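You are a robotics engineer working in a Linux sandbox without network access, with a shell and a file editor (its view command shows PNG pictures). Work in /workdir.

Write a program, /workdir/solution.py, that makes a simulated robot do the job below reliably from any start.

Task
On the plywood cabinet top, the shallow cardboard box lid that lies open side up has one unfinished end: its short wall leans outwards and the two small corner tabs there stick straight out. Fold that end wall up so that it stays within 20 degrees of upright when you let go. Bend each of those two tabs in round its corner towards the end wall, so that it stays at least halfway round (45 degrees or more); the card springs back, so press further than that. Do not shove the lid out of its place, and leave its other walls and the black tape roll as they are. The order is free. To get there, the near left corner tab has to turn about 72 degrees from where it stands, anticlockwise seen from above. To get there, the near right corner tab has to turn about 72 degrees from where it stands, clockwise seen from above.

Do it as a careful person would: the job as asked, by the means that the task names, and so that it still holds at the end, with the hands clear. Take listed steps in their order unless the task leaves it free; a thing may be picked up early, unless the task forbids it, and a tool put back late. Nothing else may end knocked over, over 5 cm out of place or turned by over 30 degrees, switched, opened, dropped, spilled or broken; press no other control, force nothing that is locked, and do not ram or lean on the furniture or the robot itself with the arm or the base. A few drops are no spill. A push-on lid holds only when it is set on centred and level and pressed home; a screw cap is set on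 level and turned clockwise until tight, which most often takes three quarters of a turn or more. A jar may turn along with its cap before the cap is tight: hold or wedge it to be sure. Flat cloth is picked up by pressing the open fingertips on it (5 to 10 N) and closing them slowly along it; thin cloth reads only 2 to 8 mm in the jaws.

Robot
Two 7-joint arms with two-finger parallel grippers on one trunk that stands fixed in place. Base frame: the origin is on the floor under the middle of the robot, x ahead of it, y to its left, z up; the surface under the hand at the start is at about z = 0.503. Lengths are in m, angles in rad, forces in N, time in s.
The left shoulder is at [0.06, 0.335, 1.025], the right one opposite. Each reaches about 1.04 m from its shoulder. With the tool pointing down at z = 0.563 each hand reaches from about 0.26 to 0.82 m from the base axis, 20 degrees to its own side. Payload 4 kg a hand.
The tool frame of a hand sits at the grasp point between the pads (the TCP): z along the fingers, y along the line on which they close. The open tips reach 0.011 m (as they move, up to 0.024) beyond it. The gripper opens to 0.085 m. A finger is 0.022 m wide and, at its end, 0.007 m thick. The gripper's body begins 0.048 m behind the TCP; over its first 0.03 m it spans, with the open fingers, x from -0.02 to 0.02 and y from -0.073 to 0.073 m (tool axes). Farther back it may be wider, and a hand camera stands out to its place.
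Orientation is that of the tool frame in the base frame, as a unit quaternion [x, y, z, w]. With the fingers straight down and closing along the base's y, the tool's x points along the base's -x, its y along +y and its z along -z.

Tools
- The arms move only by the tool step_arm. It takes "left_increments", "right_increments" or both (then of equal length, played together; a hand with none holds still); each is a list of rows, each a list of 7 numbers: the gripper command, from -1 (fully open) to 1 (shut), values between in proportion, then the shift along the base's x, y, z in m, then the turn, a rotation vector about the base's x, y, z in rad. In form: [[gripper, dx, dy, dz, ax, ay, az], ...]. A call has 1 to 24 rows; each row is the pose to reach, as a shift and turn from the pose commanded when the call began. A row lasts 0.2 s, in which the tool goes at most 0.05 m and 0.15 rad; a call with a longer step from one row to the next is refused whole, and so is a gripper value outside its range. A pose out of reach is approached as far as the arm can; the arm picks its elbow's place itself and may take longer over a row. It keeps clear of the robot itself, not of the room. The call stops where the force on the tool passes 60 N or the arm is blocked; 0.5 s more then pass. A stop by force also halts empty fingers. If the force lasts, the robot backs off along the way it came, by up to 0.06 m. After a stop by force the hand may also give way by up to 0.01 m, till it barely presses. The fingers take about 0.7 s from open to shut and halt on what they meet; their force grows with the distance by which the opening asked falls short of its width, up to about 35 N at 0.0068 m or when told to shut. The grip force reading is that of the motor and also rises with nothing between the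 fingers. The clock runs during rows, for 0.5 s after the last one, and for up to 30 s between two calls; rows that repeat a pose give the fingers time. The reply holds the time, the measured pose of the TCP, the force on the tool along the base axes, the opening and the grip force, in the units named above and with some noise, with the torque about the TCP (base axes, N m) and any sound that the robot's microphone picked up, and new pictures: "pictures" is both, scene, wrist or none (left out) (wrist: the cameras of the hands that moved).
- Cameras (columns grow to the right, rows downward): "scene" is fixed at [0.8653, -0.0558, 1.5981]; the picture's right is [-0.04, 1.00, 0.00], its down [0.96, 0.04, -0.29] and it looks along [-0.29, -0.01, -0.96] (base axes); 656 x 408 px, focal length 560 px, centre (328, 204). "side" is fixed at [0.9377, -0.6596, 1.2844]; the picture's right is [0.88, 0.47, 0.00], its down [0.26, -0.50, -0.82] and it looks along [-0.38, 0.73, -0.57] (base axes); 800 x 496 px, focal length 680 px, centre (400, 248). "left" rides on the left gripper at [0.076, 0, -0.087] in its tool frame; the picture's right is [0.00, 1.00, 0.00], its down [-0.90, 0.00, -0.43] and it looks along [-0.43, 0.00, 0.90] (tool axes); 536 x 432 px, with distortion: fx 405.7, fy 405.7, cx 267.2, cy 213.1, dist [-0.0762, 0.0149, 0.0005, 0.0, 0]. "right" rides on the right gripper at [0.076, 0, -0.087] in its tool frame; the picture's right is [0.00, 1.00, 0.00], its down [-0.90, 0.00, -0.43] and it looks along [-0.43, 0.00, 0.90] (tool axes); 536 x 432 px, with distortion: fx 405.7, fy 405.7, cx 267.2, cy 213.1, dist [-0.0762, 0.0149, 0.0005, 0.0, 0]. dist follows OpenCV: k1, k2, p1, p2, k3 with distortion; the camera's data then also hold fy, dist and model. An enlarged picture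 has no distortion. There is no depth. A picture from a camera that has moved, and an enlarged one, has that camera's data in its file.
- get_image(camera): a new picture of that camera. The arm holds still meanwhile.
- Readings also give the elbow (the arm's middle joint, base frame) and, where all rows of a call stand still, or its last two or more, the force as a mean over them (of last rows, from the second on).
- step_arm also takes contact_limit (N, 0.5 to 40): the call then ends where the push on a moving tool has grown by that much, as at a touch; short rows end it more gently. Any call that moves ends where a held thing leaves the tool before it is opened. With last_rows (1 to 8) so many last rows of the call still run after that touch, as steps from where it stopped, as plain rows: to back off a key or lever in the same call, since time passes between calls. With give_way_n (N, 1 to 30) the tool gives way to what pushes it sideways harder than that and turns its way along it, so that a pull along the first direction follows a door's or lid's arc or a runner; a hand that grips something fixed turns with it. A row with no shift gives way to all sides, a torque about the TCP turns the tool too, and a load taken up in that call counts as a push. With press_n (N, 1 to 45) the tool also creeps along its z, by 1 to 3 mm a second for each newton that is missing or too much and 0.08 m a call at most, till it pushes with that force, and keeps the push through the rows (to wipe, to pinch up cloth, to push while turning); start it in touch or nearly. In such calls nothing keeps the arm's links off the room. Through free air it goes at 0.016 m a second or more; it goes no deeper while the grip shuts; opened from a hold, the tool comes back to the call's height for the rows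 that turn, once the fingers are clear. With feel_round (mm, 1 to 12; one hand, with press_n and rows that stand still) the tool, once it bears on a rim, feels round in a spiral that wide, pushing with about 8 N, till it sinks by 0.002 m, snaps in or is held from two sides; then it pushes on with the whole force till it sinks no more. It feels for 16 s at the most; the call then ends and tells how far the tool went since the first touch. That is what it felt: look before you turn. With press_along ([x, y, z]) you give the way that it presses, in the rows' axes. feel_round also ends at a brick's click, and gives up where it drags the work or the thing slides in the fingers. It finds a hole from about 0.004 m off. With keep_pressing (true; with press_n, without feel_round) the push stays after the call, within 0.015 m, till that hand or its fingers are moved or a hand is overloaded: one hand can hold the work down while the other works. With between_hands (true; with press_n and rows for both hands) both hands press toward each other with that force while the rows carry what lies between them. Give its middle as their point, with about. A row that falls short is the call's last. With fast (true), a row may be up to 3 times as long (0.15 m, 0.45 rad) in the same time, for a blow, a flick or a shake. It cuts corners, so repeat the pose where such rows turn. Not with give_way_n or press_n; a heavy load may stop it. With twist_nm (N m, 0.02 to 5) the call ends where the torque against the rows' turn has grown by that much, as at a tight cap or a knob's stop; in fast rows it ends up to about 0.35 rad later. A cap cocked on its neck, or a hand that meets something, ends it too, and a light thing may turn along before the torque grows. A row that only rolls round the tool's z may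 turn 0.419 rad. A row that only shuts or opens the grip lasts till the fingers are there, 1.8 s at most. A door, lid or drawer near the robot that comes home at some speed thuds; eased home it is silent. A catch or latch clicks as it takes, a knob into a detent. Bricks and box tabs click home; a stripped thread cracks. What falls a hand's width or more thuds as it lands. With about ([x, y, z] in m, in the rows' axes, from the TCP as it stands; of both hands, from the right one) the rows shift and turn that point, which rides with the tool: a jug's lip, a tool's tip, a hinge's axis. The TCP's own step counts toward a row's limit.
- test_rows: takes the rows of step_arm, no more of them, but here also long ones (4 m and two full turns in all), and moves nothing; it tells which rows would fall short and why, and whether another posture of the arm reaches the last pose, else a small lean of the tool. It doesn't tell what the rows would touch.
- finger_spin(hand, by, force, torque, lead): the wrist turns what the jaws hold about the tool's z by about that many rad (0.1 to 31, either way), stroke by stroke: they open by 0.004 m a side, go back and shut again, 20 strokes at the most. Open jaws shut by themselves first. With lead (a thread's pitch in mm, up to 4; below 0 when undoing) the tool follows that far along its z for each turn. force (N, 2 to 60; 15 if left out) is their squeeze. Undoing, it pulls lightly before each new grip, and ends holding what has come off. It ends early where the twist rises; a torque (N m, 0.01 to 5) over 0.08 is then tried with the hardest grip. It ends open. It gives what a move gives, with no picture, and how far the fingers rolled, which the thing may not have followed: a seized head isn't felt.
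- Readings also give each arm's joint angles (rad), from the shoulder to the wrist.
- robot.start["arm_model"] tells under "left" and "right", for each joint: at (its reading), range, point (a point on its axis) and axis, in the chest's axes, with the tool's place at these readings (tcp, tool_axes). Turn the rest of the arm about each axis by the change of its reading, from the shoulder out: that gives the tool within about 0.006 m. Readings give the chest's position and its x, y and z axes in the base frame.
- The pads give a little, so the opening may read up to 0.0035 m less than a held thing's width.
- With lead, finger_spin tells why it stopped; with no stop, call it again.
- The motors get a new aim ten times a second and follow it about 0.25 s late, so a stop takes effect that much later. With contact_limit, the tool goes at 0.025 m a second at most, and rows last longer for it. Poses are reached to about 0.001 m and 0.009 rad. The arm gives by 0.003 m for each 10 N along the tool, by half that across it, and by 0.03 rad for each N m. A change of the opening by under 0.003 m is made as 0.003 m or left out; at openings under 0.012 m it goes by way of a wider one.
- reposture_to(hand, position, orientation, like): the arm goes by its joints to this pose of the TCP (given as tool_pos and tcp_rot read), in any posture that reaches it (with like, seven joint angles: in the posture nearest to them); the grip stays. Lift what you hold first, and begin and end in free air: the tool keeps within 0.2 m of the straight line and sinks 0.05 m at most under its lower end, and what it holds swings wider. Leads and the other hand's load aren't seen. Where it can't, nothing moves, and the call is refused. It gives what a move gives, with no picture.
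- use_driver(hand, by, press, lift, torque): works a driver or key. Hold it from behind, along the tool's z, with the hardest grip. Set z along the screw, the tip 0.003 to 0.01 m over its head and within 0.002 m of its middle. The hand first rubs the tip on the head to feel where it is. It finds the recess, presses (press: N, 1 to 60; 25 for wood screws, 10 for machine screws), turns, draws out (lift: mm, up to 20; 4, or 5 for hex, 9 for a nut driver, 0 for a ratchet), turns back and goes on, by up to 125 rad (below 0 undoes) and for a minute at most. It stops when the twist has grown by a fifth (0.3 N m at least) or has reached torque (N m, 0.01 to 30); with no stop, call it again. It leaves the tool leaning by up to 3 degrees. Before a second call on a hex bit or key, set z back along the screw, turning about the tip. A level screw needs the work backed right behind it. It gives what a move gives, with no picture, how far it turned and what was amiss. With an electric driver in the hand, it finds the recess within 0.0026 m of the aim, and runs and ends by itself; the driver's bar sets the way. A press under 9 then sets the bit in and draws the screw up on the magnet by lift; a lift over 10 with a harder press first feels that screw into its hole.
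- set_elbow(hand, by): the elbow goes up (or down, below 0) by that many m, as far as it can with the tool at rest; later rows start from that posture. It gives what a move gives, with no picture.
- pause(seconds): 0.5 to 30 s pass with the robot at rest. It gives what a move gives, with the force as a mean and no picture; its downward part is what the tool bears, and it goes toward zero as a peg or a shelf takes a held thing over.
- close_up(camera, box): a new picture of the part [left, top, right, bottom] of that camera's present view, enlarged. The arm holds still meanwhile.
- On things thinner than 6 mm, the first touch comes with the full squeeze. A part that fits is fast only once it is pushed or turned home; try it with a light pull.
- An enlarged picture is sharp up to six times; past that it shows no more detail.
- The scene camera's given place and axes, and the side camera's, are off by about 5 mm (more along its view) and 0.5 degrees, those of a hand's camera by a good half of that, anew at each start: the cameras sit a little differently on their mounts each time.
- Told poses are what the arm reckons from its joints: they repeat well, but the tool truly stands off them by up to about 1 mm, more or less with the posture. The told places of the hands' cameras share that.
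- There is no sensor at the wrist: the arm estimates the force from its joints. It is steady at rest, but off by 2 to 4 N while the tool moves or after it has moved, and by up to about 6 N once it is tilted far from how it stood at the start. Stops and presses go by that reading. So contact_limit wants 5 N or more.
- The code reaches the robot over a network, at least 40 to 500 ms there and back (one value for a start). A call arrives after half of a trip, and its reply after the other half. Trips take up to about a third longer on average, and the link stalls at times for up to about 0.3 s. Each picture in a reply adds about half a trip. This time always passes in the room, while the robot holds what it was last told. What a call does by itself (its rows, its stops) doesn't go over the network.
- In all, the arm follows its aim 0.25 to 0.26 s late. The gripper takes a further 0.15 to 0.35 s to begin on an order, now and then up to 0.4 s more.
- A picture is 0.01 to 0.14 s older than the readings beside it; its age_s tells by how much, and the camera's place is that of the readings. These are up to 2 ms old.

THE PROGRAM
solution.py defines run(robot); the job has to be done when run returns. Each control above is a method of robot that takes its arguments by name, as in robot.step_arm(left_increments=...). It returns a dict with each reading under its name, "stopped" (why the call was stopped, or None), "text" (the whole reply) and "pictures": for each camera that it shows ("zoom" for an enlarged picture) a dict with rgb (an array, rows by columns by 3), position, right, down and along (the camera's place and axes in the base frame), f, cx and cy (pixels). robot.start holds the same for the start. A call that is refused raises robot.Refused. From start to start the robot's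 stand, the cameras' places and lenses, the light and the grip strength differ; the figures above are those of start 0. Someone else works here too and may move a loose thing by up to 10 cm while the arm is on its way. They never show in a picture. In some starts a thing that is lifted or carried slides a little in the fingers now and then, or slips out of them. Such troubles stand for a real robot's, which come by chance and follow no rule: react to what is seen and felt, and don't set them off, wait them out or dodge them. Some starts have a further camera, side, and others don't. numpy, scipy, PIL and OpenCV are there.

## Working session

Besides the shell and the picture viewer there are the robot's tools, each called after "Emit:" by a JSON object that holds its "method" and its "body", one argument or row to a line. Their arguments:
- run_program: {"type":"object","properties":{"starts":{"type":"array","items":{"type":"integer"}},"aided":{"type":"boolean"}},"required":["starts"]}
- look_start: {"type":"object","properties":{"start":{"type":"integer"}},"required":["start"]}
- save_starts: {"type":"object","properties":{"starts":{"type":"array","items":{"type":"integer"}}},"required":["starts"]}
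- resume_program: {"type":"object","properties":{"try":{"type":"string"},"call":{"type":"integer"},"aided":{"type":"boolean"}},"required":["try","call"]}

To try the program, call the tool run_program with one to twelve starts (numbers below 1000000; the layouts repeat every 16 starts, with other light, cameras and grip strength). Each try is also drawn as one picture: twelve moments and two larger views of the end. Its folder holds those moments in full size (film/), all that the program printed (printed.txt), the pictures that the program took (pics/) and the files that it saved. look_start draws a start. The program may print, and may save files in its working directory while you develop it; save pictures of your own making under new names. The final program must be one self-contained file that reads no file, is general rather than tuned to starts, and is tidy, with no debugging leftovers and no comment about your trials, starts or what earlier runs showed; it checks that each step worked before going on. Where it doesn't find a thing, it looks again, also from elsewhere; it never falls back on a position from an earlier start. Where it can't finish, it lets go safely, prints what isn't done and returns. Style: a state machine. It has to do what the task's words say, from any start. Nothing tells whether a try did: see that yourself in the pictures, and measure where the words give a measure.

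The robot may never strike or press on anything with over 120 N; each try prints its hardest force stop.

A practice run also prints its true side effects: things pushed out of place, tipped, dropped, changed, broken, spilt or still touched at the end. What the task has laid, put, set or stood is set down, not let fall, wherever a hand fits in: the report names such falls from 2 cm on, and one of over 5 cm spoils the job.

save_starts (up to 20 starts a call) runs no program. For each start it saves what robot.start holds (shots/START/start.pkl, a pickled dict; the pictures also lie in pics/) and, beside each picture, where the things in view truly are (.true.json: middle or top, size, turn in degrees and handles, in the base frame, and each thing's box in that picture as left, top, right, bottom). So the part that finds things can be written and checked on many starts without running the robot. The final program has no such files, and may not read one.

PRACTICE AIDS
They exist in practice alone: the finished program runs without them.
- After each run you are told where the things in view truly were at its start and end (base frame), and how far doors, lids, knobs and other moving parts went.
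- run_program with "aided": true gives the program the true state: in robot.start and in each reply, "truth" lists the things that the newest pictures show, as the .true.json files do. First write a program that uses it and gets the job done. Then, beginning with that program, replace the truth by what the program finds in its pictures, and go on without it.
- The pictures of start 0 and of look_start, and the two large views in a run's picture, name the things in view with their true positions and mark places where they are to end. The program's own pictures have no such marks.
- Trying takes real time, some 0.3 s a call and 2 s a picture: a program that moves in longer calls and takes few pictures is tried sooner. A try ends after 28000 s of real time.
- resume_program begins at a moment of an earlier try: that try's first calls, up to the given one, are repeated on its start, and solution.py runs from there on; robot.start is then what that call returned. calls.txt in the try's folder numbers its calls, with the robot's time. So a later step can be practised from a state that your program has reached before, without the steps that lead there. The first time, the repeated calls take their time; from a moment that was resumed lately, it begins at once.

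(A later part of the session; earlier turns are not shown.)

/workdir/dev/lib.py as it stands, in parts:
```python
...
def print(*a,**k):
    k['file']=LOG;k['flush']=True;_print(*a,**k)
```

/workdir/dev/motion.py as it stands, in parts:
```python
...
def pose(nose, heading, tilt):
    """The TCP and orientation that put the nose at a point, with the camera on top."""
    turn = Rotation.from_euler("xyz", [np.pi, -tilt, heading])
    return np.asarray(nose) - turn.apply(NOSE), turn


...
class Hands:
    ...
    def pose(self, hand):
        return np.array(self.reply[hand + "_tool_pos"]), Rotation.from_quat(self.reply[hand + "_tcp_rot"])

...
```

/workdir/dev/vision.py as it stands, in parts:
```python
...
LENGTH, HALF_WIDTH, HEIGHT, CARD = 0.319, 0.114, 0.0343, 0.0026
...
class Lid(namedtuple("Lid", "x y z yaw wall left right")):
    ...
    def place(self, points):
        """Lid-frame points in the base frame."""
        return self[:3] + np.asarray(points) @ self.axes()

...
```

```bash
cd /workdir && cat dev/vision.py dev/motion.py > solution.py && python - <<'EOF'
import ast,re,collections
src=open('solution.py').read()
t=ast.parse(src)
names=set()
for n in ast.walk(t):
    if isinstance(n,(ast.FunctionDef,ast.ClassDef)): names.add(n.name)
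    if isinstance(n,ast.Name) and isinstance(n.ctx,ast.Store): names.add(n.id)
    if isinstance(n,ast.Attribute) and isinstance(n.ctx,ast.Store): names.add(n.attr)
    if isinstance(n,ast.alias): names.add(n.asname or n.name)
    if isinstance(n,ast.arg): names.add(n.arg)
used=collections.Counter()
for n in ast.walk(t):
    if isinstance(n,ast.Name) and isinstance(n.ctx,ast.Load): used[n.id]+=1
    if isinstance(n,ast.Attribute) and isinstance(n.ctx,ast.Load): used[n.attr]+=1
print('unused:',sorted(n for n in names if not used[n]))
print('longest line',max(map(len,src.splitlines())))
print([l for l in src.splitlines() if re.search(r'open\(|pickle|truth|imread|imwrite|trial|start \d',l)])
EOF
grep -n "distance" dev/*.py | head
```

```text
unused: ['_', '__init__', 'approach', 'back_off', 'distance', 'inspect', 'press', 'ready', 'survey', 'withdraw']
longest line 120
[]
dev/t3.py:8:    return f'{r} {n} bad {max([s for s,f in F if f.distance(Lid(*t))>.008]+[0]):.2f} good {sum(f.distance(Lid(*t))<.008 and s>.45 for s,f in F)} {err(f,t)[:4]} {max(F)[0]:.2f}'
dev/vision.py:229:    def distance(self, other):
```

```bash
cd /workdir && python - <<'EOF'
p='dev/vision.py';s=open(p).read()
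old='''
    def distance(self, other):
        """How far the near corners lie from those of another pose."""
        corners = [(0, HALF_WIDTH, 0), (0, -HALF_WIDTH, 0)]
        return np.linalg.norm(self.place(corners) - other.place(corners), axis=1).max()
'''
assert old in s
open(p,'w').write(s.replace(old,''))
EOF
cat dev/vision.py dev/motion.py > solution.py && python -c "import solution" && wc -l solution.py && sed -n 218,234p solution.py && tail -5 solution.py; rm -rf __pycache__; python -c "
print([(s,s%16) for s in [2017,3108,40406,5511,61720,7305,812346,9931,10477,211118,32767,450000]])"
```

```text
618 solution.py
        cos, sin = np.cos(self.yaw), np.sin(self.yaw)
        return np.array([[cos, sin, 0], [-sin, cos, 0], [0, 0, 1]])

    def place(self, points):
        """Lid-frame points in the base frame."""
        return self[:3] + np.asarray(points) @ self.axes()

    def slid(self, way):
        """The same lid, moved along its length."""
        return Lid(*self.place([way, 0, 0]), *self[3:])


def outline(corners, spacing):
    """Points along a clockwise outline in a panel's plane, and the direction at each."""
    points, directions = [], []
    for start, end in zip(np.array(corners), np.array(corners[1:])):
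        count = max(1, round(np.linalg.norm(end - start) / spacing))
                print(f"{verdict}: the {name} stands at {self.angles[flap] / DEG:.0f} degrees.")


def run(robot):
    Job(robot).run()
[(2017, 1), (3108, 4), (40406, 6), (5511, 7), (61720, 8), (7305, 9), (812346, 10), (9931, 11), (10477, 13), (211118, 14), (32767, 15), (450000, 0)]
```

Emit:
{"method": "run_program", "body": {
  "starts": [2017,3108,40406,5511,61720,7305,812346,9931,10477,211118,32767,450000]
}}

```text
start 2017: the program ran to its end; ended at 101 s after 30 calls; force stops 0; side effects: none; picture: runs/011_start2017/film.png
truly, at the start (base frame, m): near end wall middle [0.776, 0.003, 0.737], turned to 42.1 degrees (shut 90.0, open 0.0); near left corner tab middle [0.763, 0.118, 0.741], turned to 3.0 degrees (shut 92.0, open 0.0); near right corner tab middle [0.784, -0.112, 0.741], turned to 3.0 degrees (shut 92.0, open 0.0); left side wall middle [0.538, 0.465, 0.733], turned to -8.5 degrees (shut 90.0, open 0.0); left side wall middle [0.538, 0.461, 0.726], turned to -0.0 degrees (shut 90.0, open 0.0); left side wall middle [0.539, 0.464, 0.728], turned to -0.0 degrees (shut 90.0, open 0.0); near left corner tab middle [0.373, 0.447, 0.733], turned to 0.0 degrees (shut 92.0, open 0.0); left side wall middle [0.535, 0.464, 0.724], turned to -0.0 degrees (shut 90.0, open 0.0); near left corner tab middle [0.374, 0.445, 0.728], turned to -0.0 degrees (shut 92.0, open 0.0); wooden turn catch middle [0.362, 0.172, 0.644], turned to -0.0 degrees (shut 0.0, open 90.0); far left corner tab middle [0.699, 0.487, 0.743], turned to -46.0 degrees (shut 92.0, open 0.0); far left corner tab middle [0.703, 0.481, 0.726], turned to -0.0 degrees (shut 92.0, open 0.0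); far left corner tab middle [0.704, 0.487, 0.728], turned to -0.0 degrees (shut 92.0, open 0.0); near left corner tab middle [0.848, 0.271, 0.741], turned to 89.2 degrees (shut 92.0, open 0.0); flat tray blank middle [0.523, 0.592, 0.73], turned 97.0 degrees; near end wall middle [0.355, 0.572, 0.733], turned to -8.5 degrees (shut 90.0, open 0.0)
truly, at the end (base frame, m): near end wall middle [0.789, 0.004, 0.742], turned to 88.4 degrees (shut 90.0, open 0.0); near left corner tab middle [0.771, 0.108, 0.741], turned to 60.0 degrees (shut 92.0, open 0.0); near right corner tab middle [0.79, -0.101, 0.741], turned to 60.0 degrees (shut 92.0, open 0.0); left side wall middle [0.538, 0.465, 0.733], turned to -8.5 degrees (shut 90.0, open 0.0); left side wall middle [0.538, 0.461, 0.726], turned to -0.0 degrees (shut 90.0, open 0.0); left side wall middle [0.539, 0.464, 0.728], turned to -0.0 degrees (shut 90.0, open 0.0); near left corner tab middle [0.373, 0.447, 0.733], turned to 0.0 degrees (shut 92.0, open 0.0); near left corner tab middle [0.374, 0.445, 0.728], turned to -0.0 degrees (shut 92.0, open 0.0); wooden turn catch middle [0.362, 0.172, 0.644], turned to -0.0 degrees (shut 0.0, open 90.0); near left corner tab middle [0.848, 0.271, 0.741], turned to 89.2 degrees (shut 92.0, open 0.0); far left corner tab middle [0.699, 0.487, 0.743], turned to -46.0 degrees (shut 92.0, open 0.0); near right corner tab middle [0.858, 0.278, 0.746], turned to 89.2 degrees (shut 92.0, open 0.0)
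truly, parts that move: near end wall turns from 90 (shut) to 0 (open) degrees: 42.1 at the start, 42.1 to 42.1 on the way, 42.1 at the end; near left corner tab turns from 92 (shut) to 0 (open) degrees: 3 at the start, 3 to 3 on the way, 3 at the end; near right corner tab turns from 92 (shut) to 0 (open) degrees: 3 at the start, 3 to 3 on the way, 3 at the end; left side wall turns from 90 (shut) to 0 (open) degrees: -8.5 at the start, -8.5 to -8.5 on the way, -8.5 at the end; left side wall turns from 90 (shut) to 0 (open) degrees: -0 at the start, -0 to -0 on the way, -0 at the end; left side wall turns from 90 (shut) to 0 (open) degrees: -0 at the start, -0 to -0 on the way, -0 at the end; near left corner tab turns from 92 (shut) to 0 (open) degrees: 0 at the start, 0 to 0 on the way, 0 at the end; left side wall turns from 90 (shut) to 0 (open) degrees: -0 at the start, -0 to -0 on the way, -0 at the end
Done: the end wall stands at 89 degrees.
Done: the left tab stands at 61 degrees.
Done: the right tab stands at 60 degrees.

start 3108: the program ran to its end; ended at 111 s after 30 calls; force stops 0; side effects: none; picture: runs/011_start3108/film.png
truly, at the start (base frame, m): near end wall middle [0.75, -0.076, 0.737], turned to 42.1 degrees (shut 90.0, open 0.0); near left corner tab middle [0.751, 0.039, 0.741], turned to 3.0 degrees (shut 92.0, open 0.0); near right corner tab middle [0.744, -0.191, 0.741], turned to 3.0 degrees (shut 92.0, open 0.0); left side wall middle [0.57, 0.412, 0.734], turned to -8.5 degrees (shut 90.0, open 0.0); left side wall middle [0.569, 0.408, 0.726], turned to -0.0 degrees (shut 90.0, open 0.0); left side wall middle [0.571, 0.411, 0.729], turned to -0.0 degrees (shut 90.0, open 0.0); left side wall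 middle [0.566, 0.411, 0.724], turned to -0.0 degrees (shut 90.0, open 0.0); near left corner tab middle [0.404, 0.414, 0.733], turned to 0.0 degrees (shut 92.0, open 0.0); near left corner tab middle [0.405, 0.412, 0.729], turned to -0.0 degrees (shut 92.0, open 0.0); wooden turn catch middle [0.36, 0.143, 0.644], turned to -0.0 degrees (shut 0.0, open 90.0); vent fan rotor middle [0.673, -0.078, 0.668], turned to 0.0 degrees (shut 0.0, open 360.0); potted seedling middle [0.594, -0.357, 0.6], turned -94.0 degrees; far left corner tab middle [0.732, 0.414, 0.743], turned to -46.0 degrees (shut 92.0, open 0.0); far left corner tab middle [0.736, 0.407, 0.726], turned to -0.0 degrees (shut 92.0, open 0.0); far left corner tab middle [0.738, 0.413, 0.729], turned to -0.0 degrees (shut 92.0, open 0.0); near left corner tab middle [0.854, 0.182, 0.742], turned to 89.2 degrees (shut 92.0, open 0.0)
truly, at the end (base frame, m): near end wall middle [0.763, -0.077, 0.742], turned to 88.3 degrees (shut 90.0, open 0.0); near left corner tab middle [0.757, 0.028, 0.742], turned to 60.0 degrees (shut 92.0, open 0.0); near right corner tab middle [0.751, -0.181, 0.742], turned to 59.9 degrees (shut 92.0, open 0.0); left side wall middle [0.57, 0.412, 0.734], turned to -8.5 degrees (shut 90.0, open 0.0); left side wall middle [0.571, 0.411, 0.729], turned to -0.0 degrees (shut 90.0, open 0.0); left side wall middle [0.569, 0.408, 0.726], turned to -0.0 degrees (shut 90.0, open 0.0); near left corner tab middle [0.404, 0.414, 0.733], turned to 0.0 degrees (shut 92.0, open 0.0); far left corner tab middle [0.732, 0.414, 0.743], turned to -46.0 degrees (shut 92.0, open 0.0); vent fan rotor middle [0.673, -0.078, 0.668], turned to 0.0 degrees (shut 0.0, open 360.0); far left corner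 tab middle [0.736, 0.407, 0.726], turned to -0.0 degrees (shut 92.0, open 0.0); far left corner tab middle [0.738, 0.413, 0.729], turned to -0.0 degrees (shut 92.0, open 0.0); near left corner tab middle [0.854, 0.182, 0.742], turned to 89.2 degrees (shut 92.0, open 0.0); wooden turn catch middle [0.36, 0.143, 0.644], turned to -0.0 degrees (shut 0.0, open 90.0); near right corner tab middle [0.864, 0.187, 0.746], turned to 89.2 degrees (shut 92.0, open 0.0)
truly, parts that move: near end wall turns from 90 (shut) to 0 (open) degrees: 42.1 at the start, 42.1 to 88.3 on the way, 88.3 at the end; near left corner tab turns from 92 (shut) to 0 (open) degrees: 3 at the start, 3 to 3 on the way, 3 at the end; near right corner tab turns from 92 (shut) to 0 (open) degrees: 3 at the start, 3 to 3 on the way, 3 at the end; left side wall turns from 90 (shut) to 0 (open) degrees: -8.5 at the start, -8.5 to -8.5 on the way, -8.5 at the end; left side wall turns from 90 (shut) to 0 (open) degrees: -0 at the start, -0 to -0 on the way, -0 at the end; left side wall turns from 90 (shut) to 0 (open) degrees: -0 at the start, -0 to -0 on the way, -0 at the end; left side wall turns from 90 (shut) to 0 (open) degrees: -0 at the start, -0 to -0 on the way, -0 at the end; near left corner tab turns from 92 (shut) to 0 (open) degrees: 0 at the start, 0 to 0 on the way, 0 at the end
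Done: the end wall stands at 89 degrees.
Done: the left tab stands at 60 degrees.
Done: the right tab stands at 60 degrees.

start 40406: the program ran to its end; ended at 108 s after 30 calls; force stops 0; side effects: none; picture: runs/011_start40406/film.png
truly, at the start (base frame, m): near end wall middle [0.791, -0.036, 0.738], turned to 42.1 degrees (shut 90.0, open 0.0); near left corner tab middle [0.783, 0.079, 0.742], turned to 3.0 degrees (shut 92.0, open 0.0); near right corner tab middle [0.792, -0.152, 0.742], turned to 3.0 degrees (shut 92.0, open 0.0); wooden turn catch middle [0.385, 0.153, 0.645], turned to -0.0 degrees (shut 0.0, open 90.0); left side wall middle [0.575, 0.437, 0.735], turned to -8.5 degrees (shut 90.0, open 0.0); left side wall middle [0.575, 0.433, 0.727], turned to -0.0 degrees (shut 90.0, open 0.0); near left corner tab middle [0.409, 0.427, 0.734], turned to 0.0 degrees (shut 92.0, open 0.0); left side wall middle [0.577, 0.436, 0.729], turned to -0.0 degrees (shut 90.0, open 0.0); near left corner tab middle [0.41, 0.425, 0.729], turned to -0.0 degrees (shut 92.0, open 0.0); left side wall middle [0.572, 0.436, 0.725], turned to -0.0 degrees (shut 90.0, open 0.0); vent fan rotor middle [0.714, -0.044, 0.669], turned to 0.0 degrees (shut 0.0, open 360.0); far left corner tab middle [0.737, 0.451, 0.744], turned to -46.0 degrees (shut 92.0, open 0.0); far left corner tab middle [0.741, 0.444, 0.727], turned to -0.0 degrees (shut 92.0, open 0.0); potted seedling middle [0.656, -0.328, 0.6], turned -89.0 degrees; far left corner tab middle [0.742, 0.451, 0.729], turned to -0.0 degrees (shut 92.0, open 0.0); near left corner tab middle [0.876, 0.228, 0.742], turned to 89.2 degrees (shut 92.0, open 0.0)
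truly, at the end (base frame, m): near end wall middle [0.803, -0.036, 0.743], turned to 88.4 degrees (shut 90.0, open 0.0); near left corner tab middle [0.79, 0.069, 0.742], turned to 59.7 degrees (shut 92.0, open 0.0); near right corner tab middle [0.799, -0.141, 0.742], turned to 59.7 degrees (shut 92.0, open 0.0); left side wall middle [0.575, 0.437, 0.735], turned to -8.5 degrees (shut 90.0, open 0.0); left side wall middle [0.575, 0.433, 0.727], turned to -0.0 degrees (shut 90.0, open 0.0); left side wall middle [0.577, 0.436, 0.729], turned to -0.0 degrees (shut 90.0, open 0.0); near left corner tab middle [0.409, 0.427, 0.734], turned to 0.0 degrees (shut 92.0, open 0.0); near left corner tab middle [0.41, 0.425, 0.729], turned to -0.0 degrees (shut 92.0, open 0.0); wooden turn catch middle [0.385, 0.153, 0.645], turned to -0.0 degrees (shut 0.0, open 90.0); far left corner tab middle [0.737, 0.451, 0.744], turned to -46.0 degrees (shut 92.0, open 0.0); far left corner tab middle [0.741, 0.444, 0.727], turned to -0.0 degrees (shut 92.0, open 0.0); vent fan rotor middle [0.714, -0.044, 0.669], turned to 0.0 degrees (shut 0.0, open 360.0)
truly, parts that move: near end wall turns from 90 (shut) to 0 (open) degrees: 42.1 at the start, 42.1 to 89.4 on the way, 88.4 at the end; near left corner tab turns from 92 (shut) to 0 (open) degrees: 3 at the start, 3 to 3 on the way, 3 at the end; near right corner tab turns from 92 (shut) to 0 (open) degrees: 3 at the start, 3 to 59.7 on the way, 59.7 at the end; wooden turn catch turns from 0 (shut) to 90 (open) degrees: -0 at the start, -0 to -0 on the way, -0 at the end; left side wall turns from 90 (shut) to 0 (open) degrees: -8.5 at the start, -8.5 to -8.5 on the way, -8.5 at the end; left side wall turns from 90 (shut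) to 0 (open) degrees: -0 at the start, -0 to -0 on the way, -0 at the end; near left corner tab turns from 92 (shut) to 0 (open) degrees: 0 at the start, 0 to 0 on the way, 0 at the end; left side wall turns from 90 (shut) to 0 (open) degrees: -0 at the start, -0 to -0 on the way, -0 at the end
Done: the end wall stands at 89 degrees.
Done: the left tab stands at 59 degrees.
Done: the right tab stands at 60 degrees.

start 5511: the program ran to its end; ended at 98 s after 30 calls; force stops 0; side effects: none; picture: runs/011_start5511/film.png
truly, at the start (base frame, m): near end wall middle [0.76, -0.075, 0.739], turned to 42.1 degrees (shut 90.0, open 0.0); near left corner tab middle [0.763, 0.04, 0.743], turned to 3.0 degrees (shut 92.0, open 0.0); near right corner tab middle [0.752, -0.19, 0.743], turned to 3.0 degrees (shut 92.0, open 0.0); wooden turn catch middle [0.373, 0.149, 0.646], turned to -0.0 degrees (shut 0.0, open 90.0); left side wall middle [0.587, 0.415, 0.736], turned to -8.5 degrees (shut 90.0, open 0.0); left side wall middle [0.586, 0.411, 0.728], turned to -0.0 degrees (shut 90.0, open 0.0); left side wall middle [0.588, 0.414, 0.731], turned to -0.0 degrees (shut 90.0, open 0.0); vent fan rotor middle [0.684, -0.076, 0.67], turned to 0.0 degrees (shut 0.0, open 360.0); far left corner tab middle [0.749, 0.415, 0.745], turned to -46.0 degrees (shut 92.0, open 0.0); near left corner tab middle [0.868, 0.181, 0.744], turned to 89.2 degrees (shut 92.0, open 0.0); potted seedling middle [0.601, -0.354, 0.602], turned -94.0 degrees; flat tray blank middle [0.589, 0.543, 0.733], turned 89.0 degrees; left side wall middle [0.875, 0.343, 0.744], turned to 82.4 degrees (shut 90.0, open 0.0)
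truly, at the end (base frame, m): near end wall middle [0.773, -0.076, 0.744], turned to 88.4 degrees (shut 90.0, open 0.0); near left corner tab middle [0.769, 0.03, 0.744], turned to 58.9 degrees (shut 92.0, open 0.0); near right corner tab middle [0.759, -0.18, 0.744], turned to 60.1 degrees (shut 92.0, open 0.0); left side wall middle [0.587, 0.415, 0.736], turned to -8.5 degrees (shut 90.0, open 0.0); left side wall middle [0.586, 0.411, 0.728], turned to -0.0 degrees (shut 90.0, open 0.0); left side wall middle [0.588, 0.414, 0.731], turned to -0.0 degrees (shut 90.0, open 0.0); vent fan rotor middle [0.684, -0.076, 0.67], turned to 0.0 degrees (shut 0.0, open 360.0); wooden turn catch middle [0.373, 0.149, 0.646], turned to -0.0 degrees (shut 0.0, open 90.0)
truly, parts that move: near end wall turns from 90 (shut) to 0 (open) degrees: 42.1 at the start, 42.1 to 88.4 on the way, 88.4 at the end; near left corner tab turns from 92 (shut) to 0 (open) degrees: 3 at the start, 3 to 3 on the way, 3 at the end; near right corner tab turns from 92 (shut) to 0 (open) degrees: 3 at the start, 3 to 60.1 on the way, 60.1 at the end; wooden turn catch turns from 0 (shut) to 90 (open) degrees: -0 at the start, -0 to -0 on the way, -0 at the end; left side wall turns from 90 (shut) to 0 (open) degrees: -8.5 at the start, -8.5 to -8.5 on the way, -8.5 at the end; left side wall turns from 90 (shut) to 0 (open) degrees: -0 at the start, -0 to -0 on the way, -0 at the end; left side wall turns from 90 (shut) to 0 (open) degrees: -0 at the start, -0 to -0 on the way, -0 at the end; vent fan rotor turns from 0 (shut) to 360 (open) degrees: 0 at the start, 0 to 0 on the way, 0 at the end
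Done: the end wall stands at 89 degrees.
Done: the left tab stands at 59 degrees.
Done: the right tab stands at 60 degrees.

start 61720: the program ran to its end; ended at 108 s after 30 calls; force stops 0; side effects: none; picture: runs/011_start61720/film.png
truly, at the start (base frame, m): near end wall middle [0.749, -0.001, 0.725], turned to 42.1 degrees (shut 90.0, open 0.0); near left corner tab middle [0.733, 0.114, 0.729], turned to 3.0 degrees (shut 92.0, open 0.0); near right corner tab middle [0.76, -0.116, 0.729], turned to 3.0 degrees (shut 92.0, open 0.0); left side wall middle [0.5, 0.455, 0.721], turned to -8.5 degrees (shut 90.0, open 0.0); left side wall middle [0.501, 0.455, 0.716], turned to -0.0 degrees (shut 90.0, open 0.0); left side wall middle [0.5, 0.451, 0.714], turned to -0.0 degrees (shut 90.0, open 0.0); left side wall middle [0.496, 0.454, 0.712], turned to -0.0 degrees (shut 90.0, open 0.0); far left corner tab middle [0.66, 0.482, 0.731], turned to -46.0 degrees (shut 92.0, open 0.0); near left corner tab middle [0.814, 0.27, 0.729], turned to 89.2 degrees (shut 92.0, open 0.0); near right corner tab middle [0.824, 0.276, 0.734], turned to 89.2 degrees (shut 92.0, open 0.0); far left corner tab middle [0.664, 0.475, 0.714], turned to -0.0 degrees (shut 92.0, open 0.0); far left corner tab middle [0.665, 0.482, 0.716], turned to -0.0 degrees (shut 92.0, open 0.0); left side wall middle [0.796, 0.43, 0.729], turned to 82.4 degrees (shut 90.0, open 0.0); right side wall middle [0.803, 0.428, 0.732], turned to 89.5 degrees (shut 90.0, open 0.0); near left corner tab middle [0.335, 0.434, 0.721], turned to 0.0 degrees (shut 92.0, open 0.0); near left corner tab middle [0.336, 0.431, 0.716], turned to -0.0 degrees (shut 92.0, open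 0.0)
truly, at the end (base frame, m): near end wall middle [0.762, 0.001, 0.73], turned to 88.2 degrees (shut 90.0, open 0.0); near left corner tab middle [0.741, 0.104, 0.729], turned to 59.3 degrees (shut 92.0, open 0.0); near right corner tab middle [0.765, -0.104, 0.729], turned to 60.2 degrees (shut 92.0, open 0.0); left side wall middle [0.5, 0.455, 0.721], turned to -8.5 degrees (shut 90.0, open 0.0); left side wall middle [0.5, 0.451, 0.714], turned to -0.0 degrees (shut 90.0, open 0.0); left side wall middle [0.501, 0.455, 0.716], turned to -0.0 degrees (shut 90.0, open 0.0); near left corner tab middle [0.814, 0.27, 0.729], turned to 89.2 degrees (shut 92.0, open 0.0); near right corner tab middle [0.824, 0.276, 0.734], turned to 89.2 degrees (shut 92.0, open 0.0); far left corner tab middle [0.66, 0.482, 0.731], turned to -46.0 degrees (shut 92.0, open 0.0); near left corner tab middle [0.335, 0.434, 0.721], turned to 0.0 degrees (shut 92.0, open 0.0); far left corner tab middle [0.664, 0.475, 0.714], turned to -0.0 degrees (shut 92.0, open 0.0); near left corner tab middle [0.336, 0.431, 0.716], turned to -0.0 degrees (shut 92.0, open 0.0); far left corner tab middle [0.665, 0.482, 0.716], turned to -0.0 degrees (shut 92.0, open 0.0)
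truly, parts that move: near end wall turns from 90 (shut) to 0 (open) degrees: 42.1 at the start, 42.1 to 88.2 on the way, 88.2 at the end; near left corner tab turns from 92 (shut) to 0 (open) degrees: 3 at the start, 3 to 3 on the way, 3 at the end; near right corner tab turns from 92 (shut) to 0 (open) degrees: 3 at the start, 3 to 76 on the way, 60.2 at the end; left side wall turns from 90 (shut) to 0 (open) degrees: -8.5 at the start, -8.5 to -8.5 on the way, -8.5 at the end; left side wall turns from 90 (shut) to 0 (open) degrees: -0 at the start, -0 to -0 on the way, -0 at the end; left side wall turns from 90 (shut) to 0 (open) degrees: -0 at the start, -0 to -0 on the way, -0 at the end; left side wall turns from 90 (shut) to 0 (open) degrees: -0 at the start, -0 to -0 on the way, -0 at the end; far left corner tab turns from 92 (shut) to 0 (open) degrees: -46 at the start, -46 to -46 on the way, -46 at the end
Done: the end wall stands at 88 degrees.
Done: the left tab stands at 59 degrees.
Done: the right tab stands at 60 degrees.

start 7305: the program ran to its end; ended at 106 s after 30 calls; force stops 0; side effects: none; picture: runs/011_start7305/film.png
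truly, at the start (base frame, m): near end wall middle [0.789, -0.131, 0.735], turned to 42.1 degrees (shut 90.0, open 0.0); near left corner tab middle [0.796, -0.016, 0.739], turned to 3.0 degrees (shut 92.0, open 0.0); near right corner tab middle [0.776, -0.246, 0.739], turned to 3.0 degrees (shut 92.0, open 0.0); wooden turn catch middle [0.412, 0.109, 0.642], turned to -0.0 degrees (shut 0.0, open 90.0); left side wall middle [0.637, 0.366, 0.732], turned to -8.5 degrees (shut 90.0, open 0.0); left side wall middle [0.636, 0.362, 0.724], turned to -0.0 degrees (shut 90.0, open 0.0); near left corner tab middle [0.47, 0.378, 0.731], turned to 0.0 degrees (shut 92.0, open 0.0); left side wall middle [0.638, 0.365, 0.726], turned to -0.0 degrees (shut 90.0, open 0.0); near left corner tab middle [0.471, 0.375, 0.726], turned to -0.0 degrees (shut 92.0, open 0.0); left side wall middle [0.633, 0.366, 0.722], turned to -0.0 degrees (shut 90.0, open 0.0); vent fan rotor middle [0.712, -0.128, 0.666], turned to 0.0 degrees (shut 0.0, open 360.0)
truly, at the end (base frame, m): near end wall middle [0.802, -0.132, 0.74], turned to 88.3 degrees (shut 90.0, open 0.0); near left corner tab middle [0.802, -0.027, 0.739], turned to 59.4 degrees (shut 92.0, open 0.0); near right corner tab middle [0.784, -0.235, 0.739], turned to 60.0 degrees (shut 92.0, open 0.0); near left corner tab middle [0.47, 0.378, 0.731], turned to 0.0 degrees (shut 92.0, open 0.0); left side wall middle [0.637, 0.366, 0.732], turned to -8.5 degrees (shut 90.0, open 0.0); near left corner tab middle [0.471, 0.375, 0.726], turned to -0.0 degrees (shut 92.0, open 0.0); left side wall middle [0.638, 0.365, 0.726], turned to -0.0 degrees (shut 90.0, open 0.0); left side wall middle [0.636, 0.362, 0.724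], turned to -0.0 degrees (shut 90.0, open 0.0); vent fan rotor middle [0.712, -0.128, 0.666], turned to 0.0 degrees (shut 0.0, open 360.0); far left corner tab middle [0.799, 0.36, 0.741], turned to -46.0 degrees (shut 92.0, open 0.0); wooden turn catch middle [0.412, 0.109, 0.642], turned to -0.0 degrees (shut 0.0, open 90.0); near end wall middle [0.475, 0.504, 0.732], turned to -8.5 degrees (shut 90.0, open 0.0); near end wall middle [0.475, 0.502, 0.726], turned to 0.0 degrees (shut 90.0, open 0.0); flat tray blank middle [0.644, 0.494, 0.729], turned 87.0 degrees; far left corner tab middle [0.802, 0.352, 0.724], turned to -0.0 degrees (shut 92.0, open 0.0); far left corner tab middle [0.804, 0.359, 0.726], turned to -0.0 degrees (shut 92.0, open 0.0)
truly, parts that move: near end wall turns from 90 (shut) to 0 (open) degrees: 42.1 at the start, 42.1 to 42.1 on the way, 42.1 at the end; near left corner tab turns from 92 (shut) to 0 (open) degrees: 3 at the start, 3 to 3 on the way, 3 at the end; near right corner tab turns from 92 (shut) to 0 (open) degrees: 3 at the start, 3 to 60 on the way, 60 at the end; wooden turn catch turns from 0 (shut) to 90 (open) degrees: -0 at the start, -0 to -0 on the way, -0 at the end; left side wall turns from 90 (shut) to 0 (open) degrees: -8.5 at the start, -8.5 to -8.5 on the way, -8.5 at the end; left side wall turns from 90 (shut) to 0 (open) degrees: -0 at the start, -0 to -0 on the way, -0 at the end; near left corner tab turns from 92 (shut) to 0 (open) degrees: 0 at the start, 0 to 0 on the way, 0 at the end; left side wall turns from 90 (shut) to 0 (open) degrees: -0 at the start, -0 to -0 on the way, -0 at the end
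Done: the end wall stands at 88 degrees.
Done: the left tab stands at 60 degrees.
Done: the right tab stands at 60 degrees.

start 812346: the program ran to its end; ended at 105 s after 30 calls; force stops 0; side effects: none; picture: runs/011_start812346/film.png
truly, at the start (base frame, m): near end wall middle [0.736, -0.074, 0.738], turned to 42.1 degrees (shut 90.0, open 0.0); near left corner tab middle [0.732, 0.041, 0.742], turned to 3.0 degrees (shut 92.0, open 0.0); near right corner tab middle [0.734, -0.189, 0.742], turned to 3.0 degrees (shut 92.0, open 0.0); vent fan rotor middle [0.659, -0.079, 0.668], turned to 0.0 degrees (shut 0.0, open 360.0); left side wall middle [0.537, 0.406, 0.734], turned to -8.5 degrees (shut 90.0, open 0.0); left side wall middle [0.536, 0.402, 0.727], turned to -0.0 degrees (shut 90.0, open 0.0); left side wall middle [0.538, 0.405, 0.729], turned to -0.0 degrees (shut 90.0, open 0.0); potted seedling middle [0.591, -0.361, 0.6], turned -91.0 degrees; left side wall middle [0.533, 0.405, 0.725], turned to -0.0 degrees (shut 90.0, open 0.0); right side wall middle [0.908, -0.189, 0.743], turned to 82.4 degrees (shut 90.0, open 0.0); near left corner tab middle [0.37, 0.402, 0.734], turned to 0.0 degrees (shut 92.0, open 0.0); near left corner tab middle [0.372, 0.4, 0.729], turned to -0.0 degrees (shut 92.0, open 0.0); duct tape middle [0.876, -0.072, 0.75], turned -92.0 degrees; near left corner tab middle [0.83, 0.188, 0.742], turned to 89.2 degrees (shut 92.0, open 0.0); wooden turn catch middle [0.337, 0.129, 0.644], turned to -0.0 degrees (shut 0.0, open 90.0); near right corner tab middle [0.84, 0.193, 0.747], turned to 89.2 degrees (shut 92.0, open 0.0)
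truly, at the end (base frame, m): near end wall middle [0.748, -0.074, 0.742], turned to 88.3 degrees (shut 90.0, open 0.0); near left corner tab middle [0.739, 0.031, 0.742], turned to 59.3 degrees (shut 92.0, open 0.0); near right corner tab middle [0.74, -0.179, 0.742], turned to 59.8 degrees (shut 92.0, open 0.0); left side wall middle [0.537, 0.406, 0.734], turned to -8.5 degrees (shut 90.0, open 0.0); left side wall middle [0.538, 0.405, 0.729], turned to -0.0 degrees (shut 90.0, open 0.0); left side wall middle [0.536, 0.402, 0.727], turned to -0.0 degrees (shut 90.0, open 0.0); left side wall middle [0.533, 0.405, 0.725], turned to -0.0 degrees (shut 90.0, open 0.0); far left corner tab middle [0.699, 0.415, 0.743], turned to -46.0 degrees (shut 92.0, open 0.0); near left corner tab middle [0.37, 0.402, 0.734], turned to 0.0 degrees (shut 92.0, open 0.0); near left corner tab middle [0.372, 0.4, 0.729], turned to -0.0 degrees (shut 92.0, open 0.0); far left corner tab middle [0.703, 0.408, 0.727], turned to -0.0 degrees (shut 92.0, open 0.0); far left corner tab middle [0.704, 0.415, 0.729], turned to -0.0 degrees (shut 92.0, open 0.0); vent fan rotor middle [0.659, -0.079, 0.668], turned to 0.0 degrees (shut 0.0, open 360.0); near left corner tab middle [0.83, 0.188, 0.742], turned to 89.2 degrees (shut 92.0, open 0.0); near right corner tab middle [0.84, 0.193, 0.747], turned to 89.2 degrees (shut 92.0, open 0.0); left side wall middle [0.829, 0.349, 0.742], turned to 82.4 degrees (shut 90.0, open 0.0)
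truly, parts that move: near end wall turns from 90 (shut) to 0 (open) degrees: 42.1 at the start, 42.1 to 88.3 on the way, 88.3 at the end; near left corner tab turns from 92 (shut) to 0 (open) degrees: 3 at the start, 3 to 3 on the way, 3 at the end; near right corner tab turns from 92 (shut) to 0 (open) degrees: 3 at the start, 3 to 3 on the way, 3 at the end; vent fan rotor turns from 0 (shut) to 360 (open) degrees: 0 at the start, 0 to 0 on the way, 0 at the end; left side wall turns from 90 (shut) to 0 (open) degrees: -8.5 at the start, -8.5 to -8.5 on the way, -8.5 at the end; left side wall turns from 90 (shut) to 0 (open) degrees: -0 at the start, -0 to -0 on the way, -0 at the end; left side wall turns from 90 (shut) to 0 (open) degrees: -0 at the start, -0 to -0 on the way, -0 at the end; left side wall turns from 90 (shut) to 0 (open) degrees: -0 at the start, -0 to -0 on the way, -0 at the end
Done: the end wall stands at 88 degrees.
Done: the left tab stands at 60 degrees.
Done: the right tab stands at 60 degrees.

start 9931: the program ran to its end; ended at 102 s after 30 calls; force stops 0; side effects: none; picture: runs/011_start9931/film.png
truly, at the start (base frame, m): near end wall middle [0.75, -0.088, 0.734], turned to 42.1 degrees (shut 90.0, open 0.0); near left corner tab middle [0.745, 0.028, 0.738], turned to 3.0 degrees (shut 92.0, open 0.0); near right corner tab middle [0.749, -0.203, 0.738], turned to 3.0 degrees (shut 92.0, open 0.0); left side wall middle [0.546, 0.39, 0.731], turned to -8.5 degrees (shut 90.0, open 0.0); left side wall middle [0.545, 0.386, 0.723], turned to -0.0 degrees (shut 90.0, open 0.0); left side wall middle [0.547, 0.39, 0.725], turned to -0.0 degrees (shut 90.0, open 0.0); near left corner tab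 middle [0.379, 0.385, 0.73], turned to 0.0 degrees (shut 92.0, open 0.0); near left corner tab middle [0.38, 0.382, 0.725], turned to -0.0 degrees (shut 92.0, open 0.0); far left corner tab middle [0.708, 0.401, 0.74], turned to -46.0 degrees (shut 92.0, open 0.0); wooden turn catch middle [0.349, 0.111, 0.641], turned to -0.0 degrees (shut 0.0, open 90.0); far left corner tab middle [0.711, 0.394, 0.723], turned to -0.0 degrees (shut 92.0, open 0.0); far left corner tab middle [0.713, 0.401, 0.725], turned to -0.0 degrees (shut 92.0, open 0.0); near left corner tab middle [0.841, 0.175, 0.738], turned to 89.2 degrees (shut 92.0, open 0.0); near right corner tab middle [0.851, 0.18, 0.743], turned to 89.2 degrees (shut 92.0, open 0.0); vent fan rotor middle [0.673, -0.093, 0.665], turned to 0.0 degrees (shut 0.0, open 360.0)
truly, at the end (base frame, m): near end wall middle [0.762, -0.088, 0.739], turned to 88.4 degrees (shut 90.0, open 0.0); near left corner tab middle [0.752, 0.017, 0.738], turned to 59.2 degrees (shut 92.0, open 0.0); near right corner tab middle [0.756, -0.192, 0.738], turned to 60.0 degrees (shut 92.0, open 0.0); left side wall middle [0.546, 0.39, 0.731], turned to -8.5 degrees (shut 90.0, open 0.0); left side wall middle [0.547, 0.39, 0.725], turned to -0.0 degrees (shut 90.0, open 0.0); left side wall middle [0.545, 0.386, 0.723], turned to -0.0 degrees (shut 90.0, open 0.0); near left corner tab middle [0.379, 0.385, 0.73], turned to 0.0 degrees (shut 92.0, open 0.0); near left corner tab middle [0.38, 0.382, 0.725], turned to -0.0 degrees (shut 92.0, open 0.0); far left corner tab middle [0.708, 0.401, 0.74], turned to -46.0 degrees (shut 92.0, open 0.0); far left corner tab middle [0.711, 0.394, 0.723], turned to -0.0 degrees (shut 92.0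, open 0.0); far left corner tab middle [0.713, 0.401, 0.725], turned to -0.0 degrees (shut 92.0, open 0.0); vent fan rotor middle [0.673, -0.093, 0.665], turned to 0.0 degrees (shut 0.0, open 360.0); near left corner tab middle [0.841, 0.175, 0.738], turned to 89.2 degrees (shut 92.0, open 0.0); near right corner tab middle [0.851, 0.18, 0.743], turned to 89.2 degrees (shut 92.0, open 0.0); flat tray blank middle [0.54, 0.518, 0.728], turned 93.0 degrees
truly, parts that move: near end wall turns from 90 (shut) to 0 (open) degrees: 42.1 at the start, 42.1 to 88.4 on the way, 88.4 at the end; near left corner tab turns from 92 (shut) to 0 (open) degrees: 3 at the start, 3 to 3 on the way, 3 at the end; near right corner tab turns from 92 (shut) to 0 (open) degrees: 3 at the start, 3 to 3 on the way, 3 at the end; left side wall turns from 90 (shut) to 0 (open) degrees: -8.5 at the start, -8.5 to -8.5 on the way, -8.5 at the end; left side wall turns from 90 (shut) to 0 (open) degrees: -0 at the start, -0 to -0 on the way, -0 at the end; left side wall turns from 90 (shut) to 0 (open) degrees: -0 at the start, -0 to -0 on the way, -0 at the end; near left corner tab turns from 92 (shut) to 0 (open) degrees: 0 at the start, 0 to 0 on the way, 0 at the end; near left corner tab turns from 92 (shut) to 0 (open) degrees: -0 at the start, -0 to -0 on the way, -0 at the end
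Done: the end wall stands at 88 degrees.
Done: the left tab stands at 59 degrees.
Done: the right tab stands at 60 degrees.

start 10477: the program ran to its end; ended at 106 s after 30 calls; force stops 0; side effects: none; picture: runs/011_start10477/film.png
truly, at the start (base frame, m): near end wall middle [0.767, -0.064, 0.74], turned to 42.1 degrees (shut 90.0, open 0.0); near left corner tab middle [0.767, 0.051, 0.744], turned to 3.0 degrees (shut 92.0, open 0.0); near right corner tab middle [0.761, -0.179, 0.744], turned to 3.0 degrees (shut 92.0, open 0.0); wooden turn catch middle [0.375, 0.151, 0.647], turned to -0.0 degrees (shut 0.0, open 90.0); left side wall middle [0.583, 0.422, 0.737], turned to -8.5 degrees (shut 90.0, open 0.0); left side wall middle [0.582, 0.418, 0.729], turned to -0.0 degrees (shut 90.0, open 0.0); left side wall middle [0.584, 0.421, 0.731], turned to -0.0 degrees (shut 90.0, open 0.0); left side wall middle [0.579, 0.422, 0.727], turned to -0.0 degrees (shut 90.0, open 0.0); near left corner tab middle [0.416, 0.424, 0.736], turned to 0.0 degrees (shut 92.0, open 0.0); near left corner tab middle [0.417, 0.421, 0.731], turned to -0.0 degrees (shut 92.0, open 0.0); vent fan rotor middle [0.69, -0.066, 0.671], turned to 0.0 degrees (shut 0.0, open 360.0); potted seedling middle [0.613, -0.346, 0.602], turned -93.0 degrees; near left corner tab middle [0.869, 0.195, 0.744], turned to 89.2 degrees (shut 92.0, open 0.0); far left corner tab middle [0.745, 0.426, 0.746], turned to -46.0 degrees (shut 92.0, open 0.0); near right corner tab middle [0.879, 0.2, 0.749], turned to 89.2 degrees (shut 92.0, open 0.0); far left corner tab middle [0.749, 0.419, 0.729], turned to -0.0 degrees (shut 92.0, open 0.0)
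truly, at the end (base frame, m): near end wall middle [0.779, -0.064, 0.745], turned to 88.3 degrees (shut 90.0, open 0.0); near left corner tab middle [0.773, 0.041, 0.744], turned to 59.9 degrees (shut 92.0, open 0.0); near right corner tab middle [0.768, -0.169, 0.744], turned to 60.2 degrees (shut 92.0, open 0.0); left side wall middle [0.583, 0.422, 0.737], turned to -8.5 degrees (shut 90.0, open 0.0); left side wall middle [0.582, 0.418, 0.729], turned to -0.0 degrees (shut 90.0, open 0.0); left side wall middle [0.584, 0.421, 0.731], turned to -0.0 degrees (shut 90.0, open 0.0); near left corner tab middle [0.416, 0.424, 0.736], turned to 0.0 degrees (shut 92.0, open 0.0); near left corner tab middle [0.417, 0.421, 0.731], turned to -0.0 degrees (shut 92.0, open 0.0); vent fan rotor middle [0.69, -0.066, 0.671], turned to 0.0 degrees (shut 0.0, open 360.0); wooden turn catch middle [0.375, 0.151, 0.647], turned to -0.0 degrees (shut 0.0, open 90.0)
truly, parts that move: near end wall turns from 90 (shut) to 0 (open) degrees: 42.1 at the start, 42.1 to 88.3 on the way, 88.3 at the end; near left corner tab turns from 92 (shut) to 0 (open) degrees: 3 at the start, 3 to 3 on the way, 3 at the end; near right corner tab turns from 92 (shut) to 0 (open) degrees: 3 at the start, 3 to 3 on the way, 3 at the end; wooden turn catch turns from 0 (shut) to 90 (open) degrees: -0 at the start, -0 to -0 on the way, -0 at the end; left side wall turns from 90 (shut) to 0 (open) degrees: -8.5 at the start, -8.5 to -8.5 on the way, -8.5 at the end; left side wall turns from 90 (shut) to 0 (open) degrees: -0 at the start, -0 to -0 on the way, -0 at the end; left side wall turns from 90 (shut) to 0 (open) degrees: -0 at the start, -0 to -0 on the way, -0 at the end; left side wall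 turns from 90 (shut) to 0 (open) degrees: -0 at the start, -0 to -0 on the way, -0 at the end
Done: the end wall stands at 89 degrees.
Done: the left tab stands at 60 degrees.
Done: the right tab stands at 60 degrees.

start 211118: the program ran to its end; ended at 100 s after 30 calls; force stops 0; side effects: none; picture: runs/011_start211118/film.png
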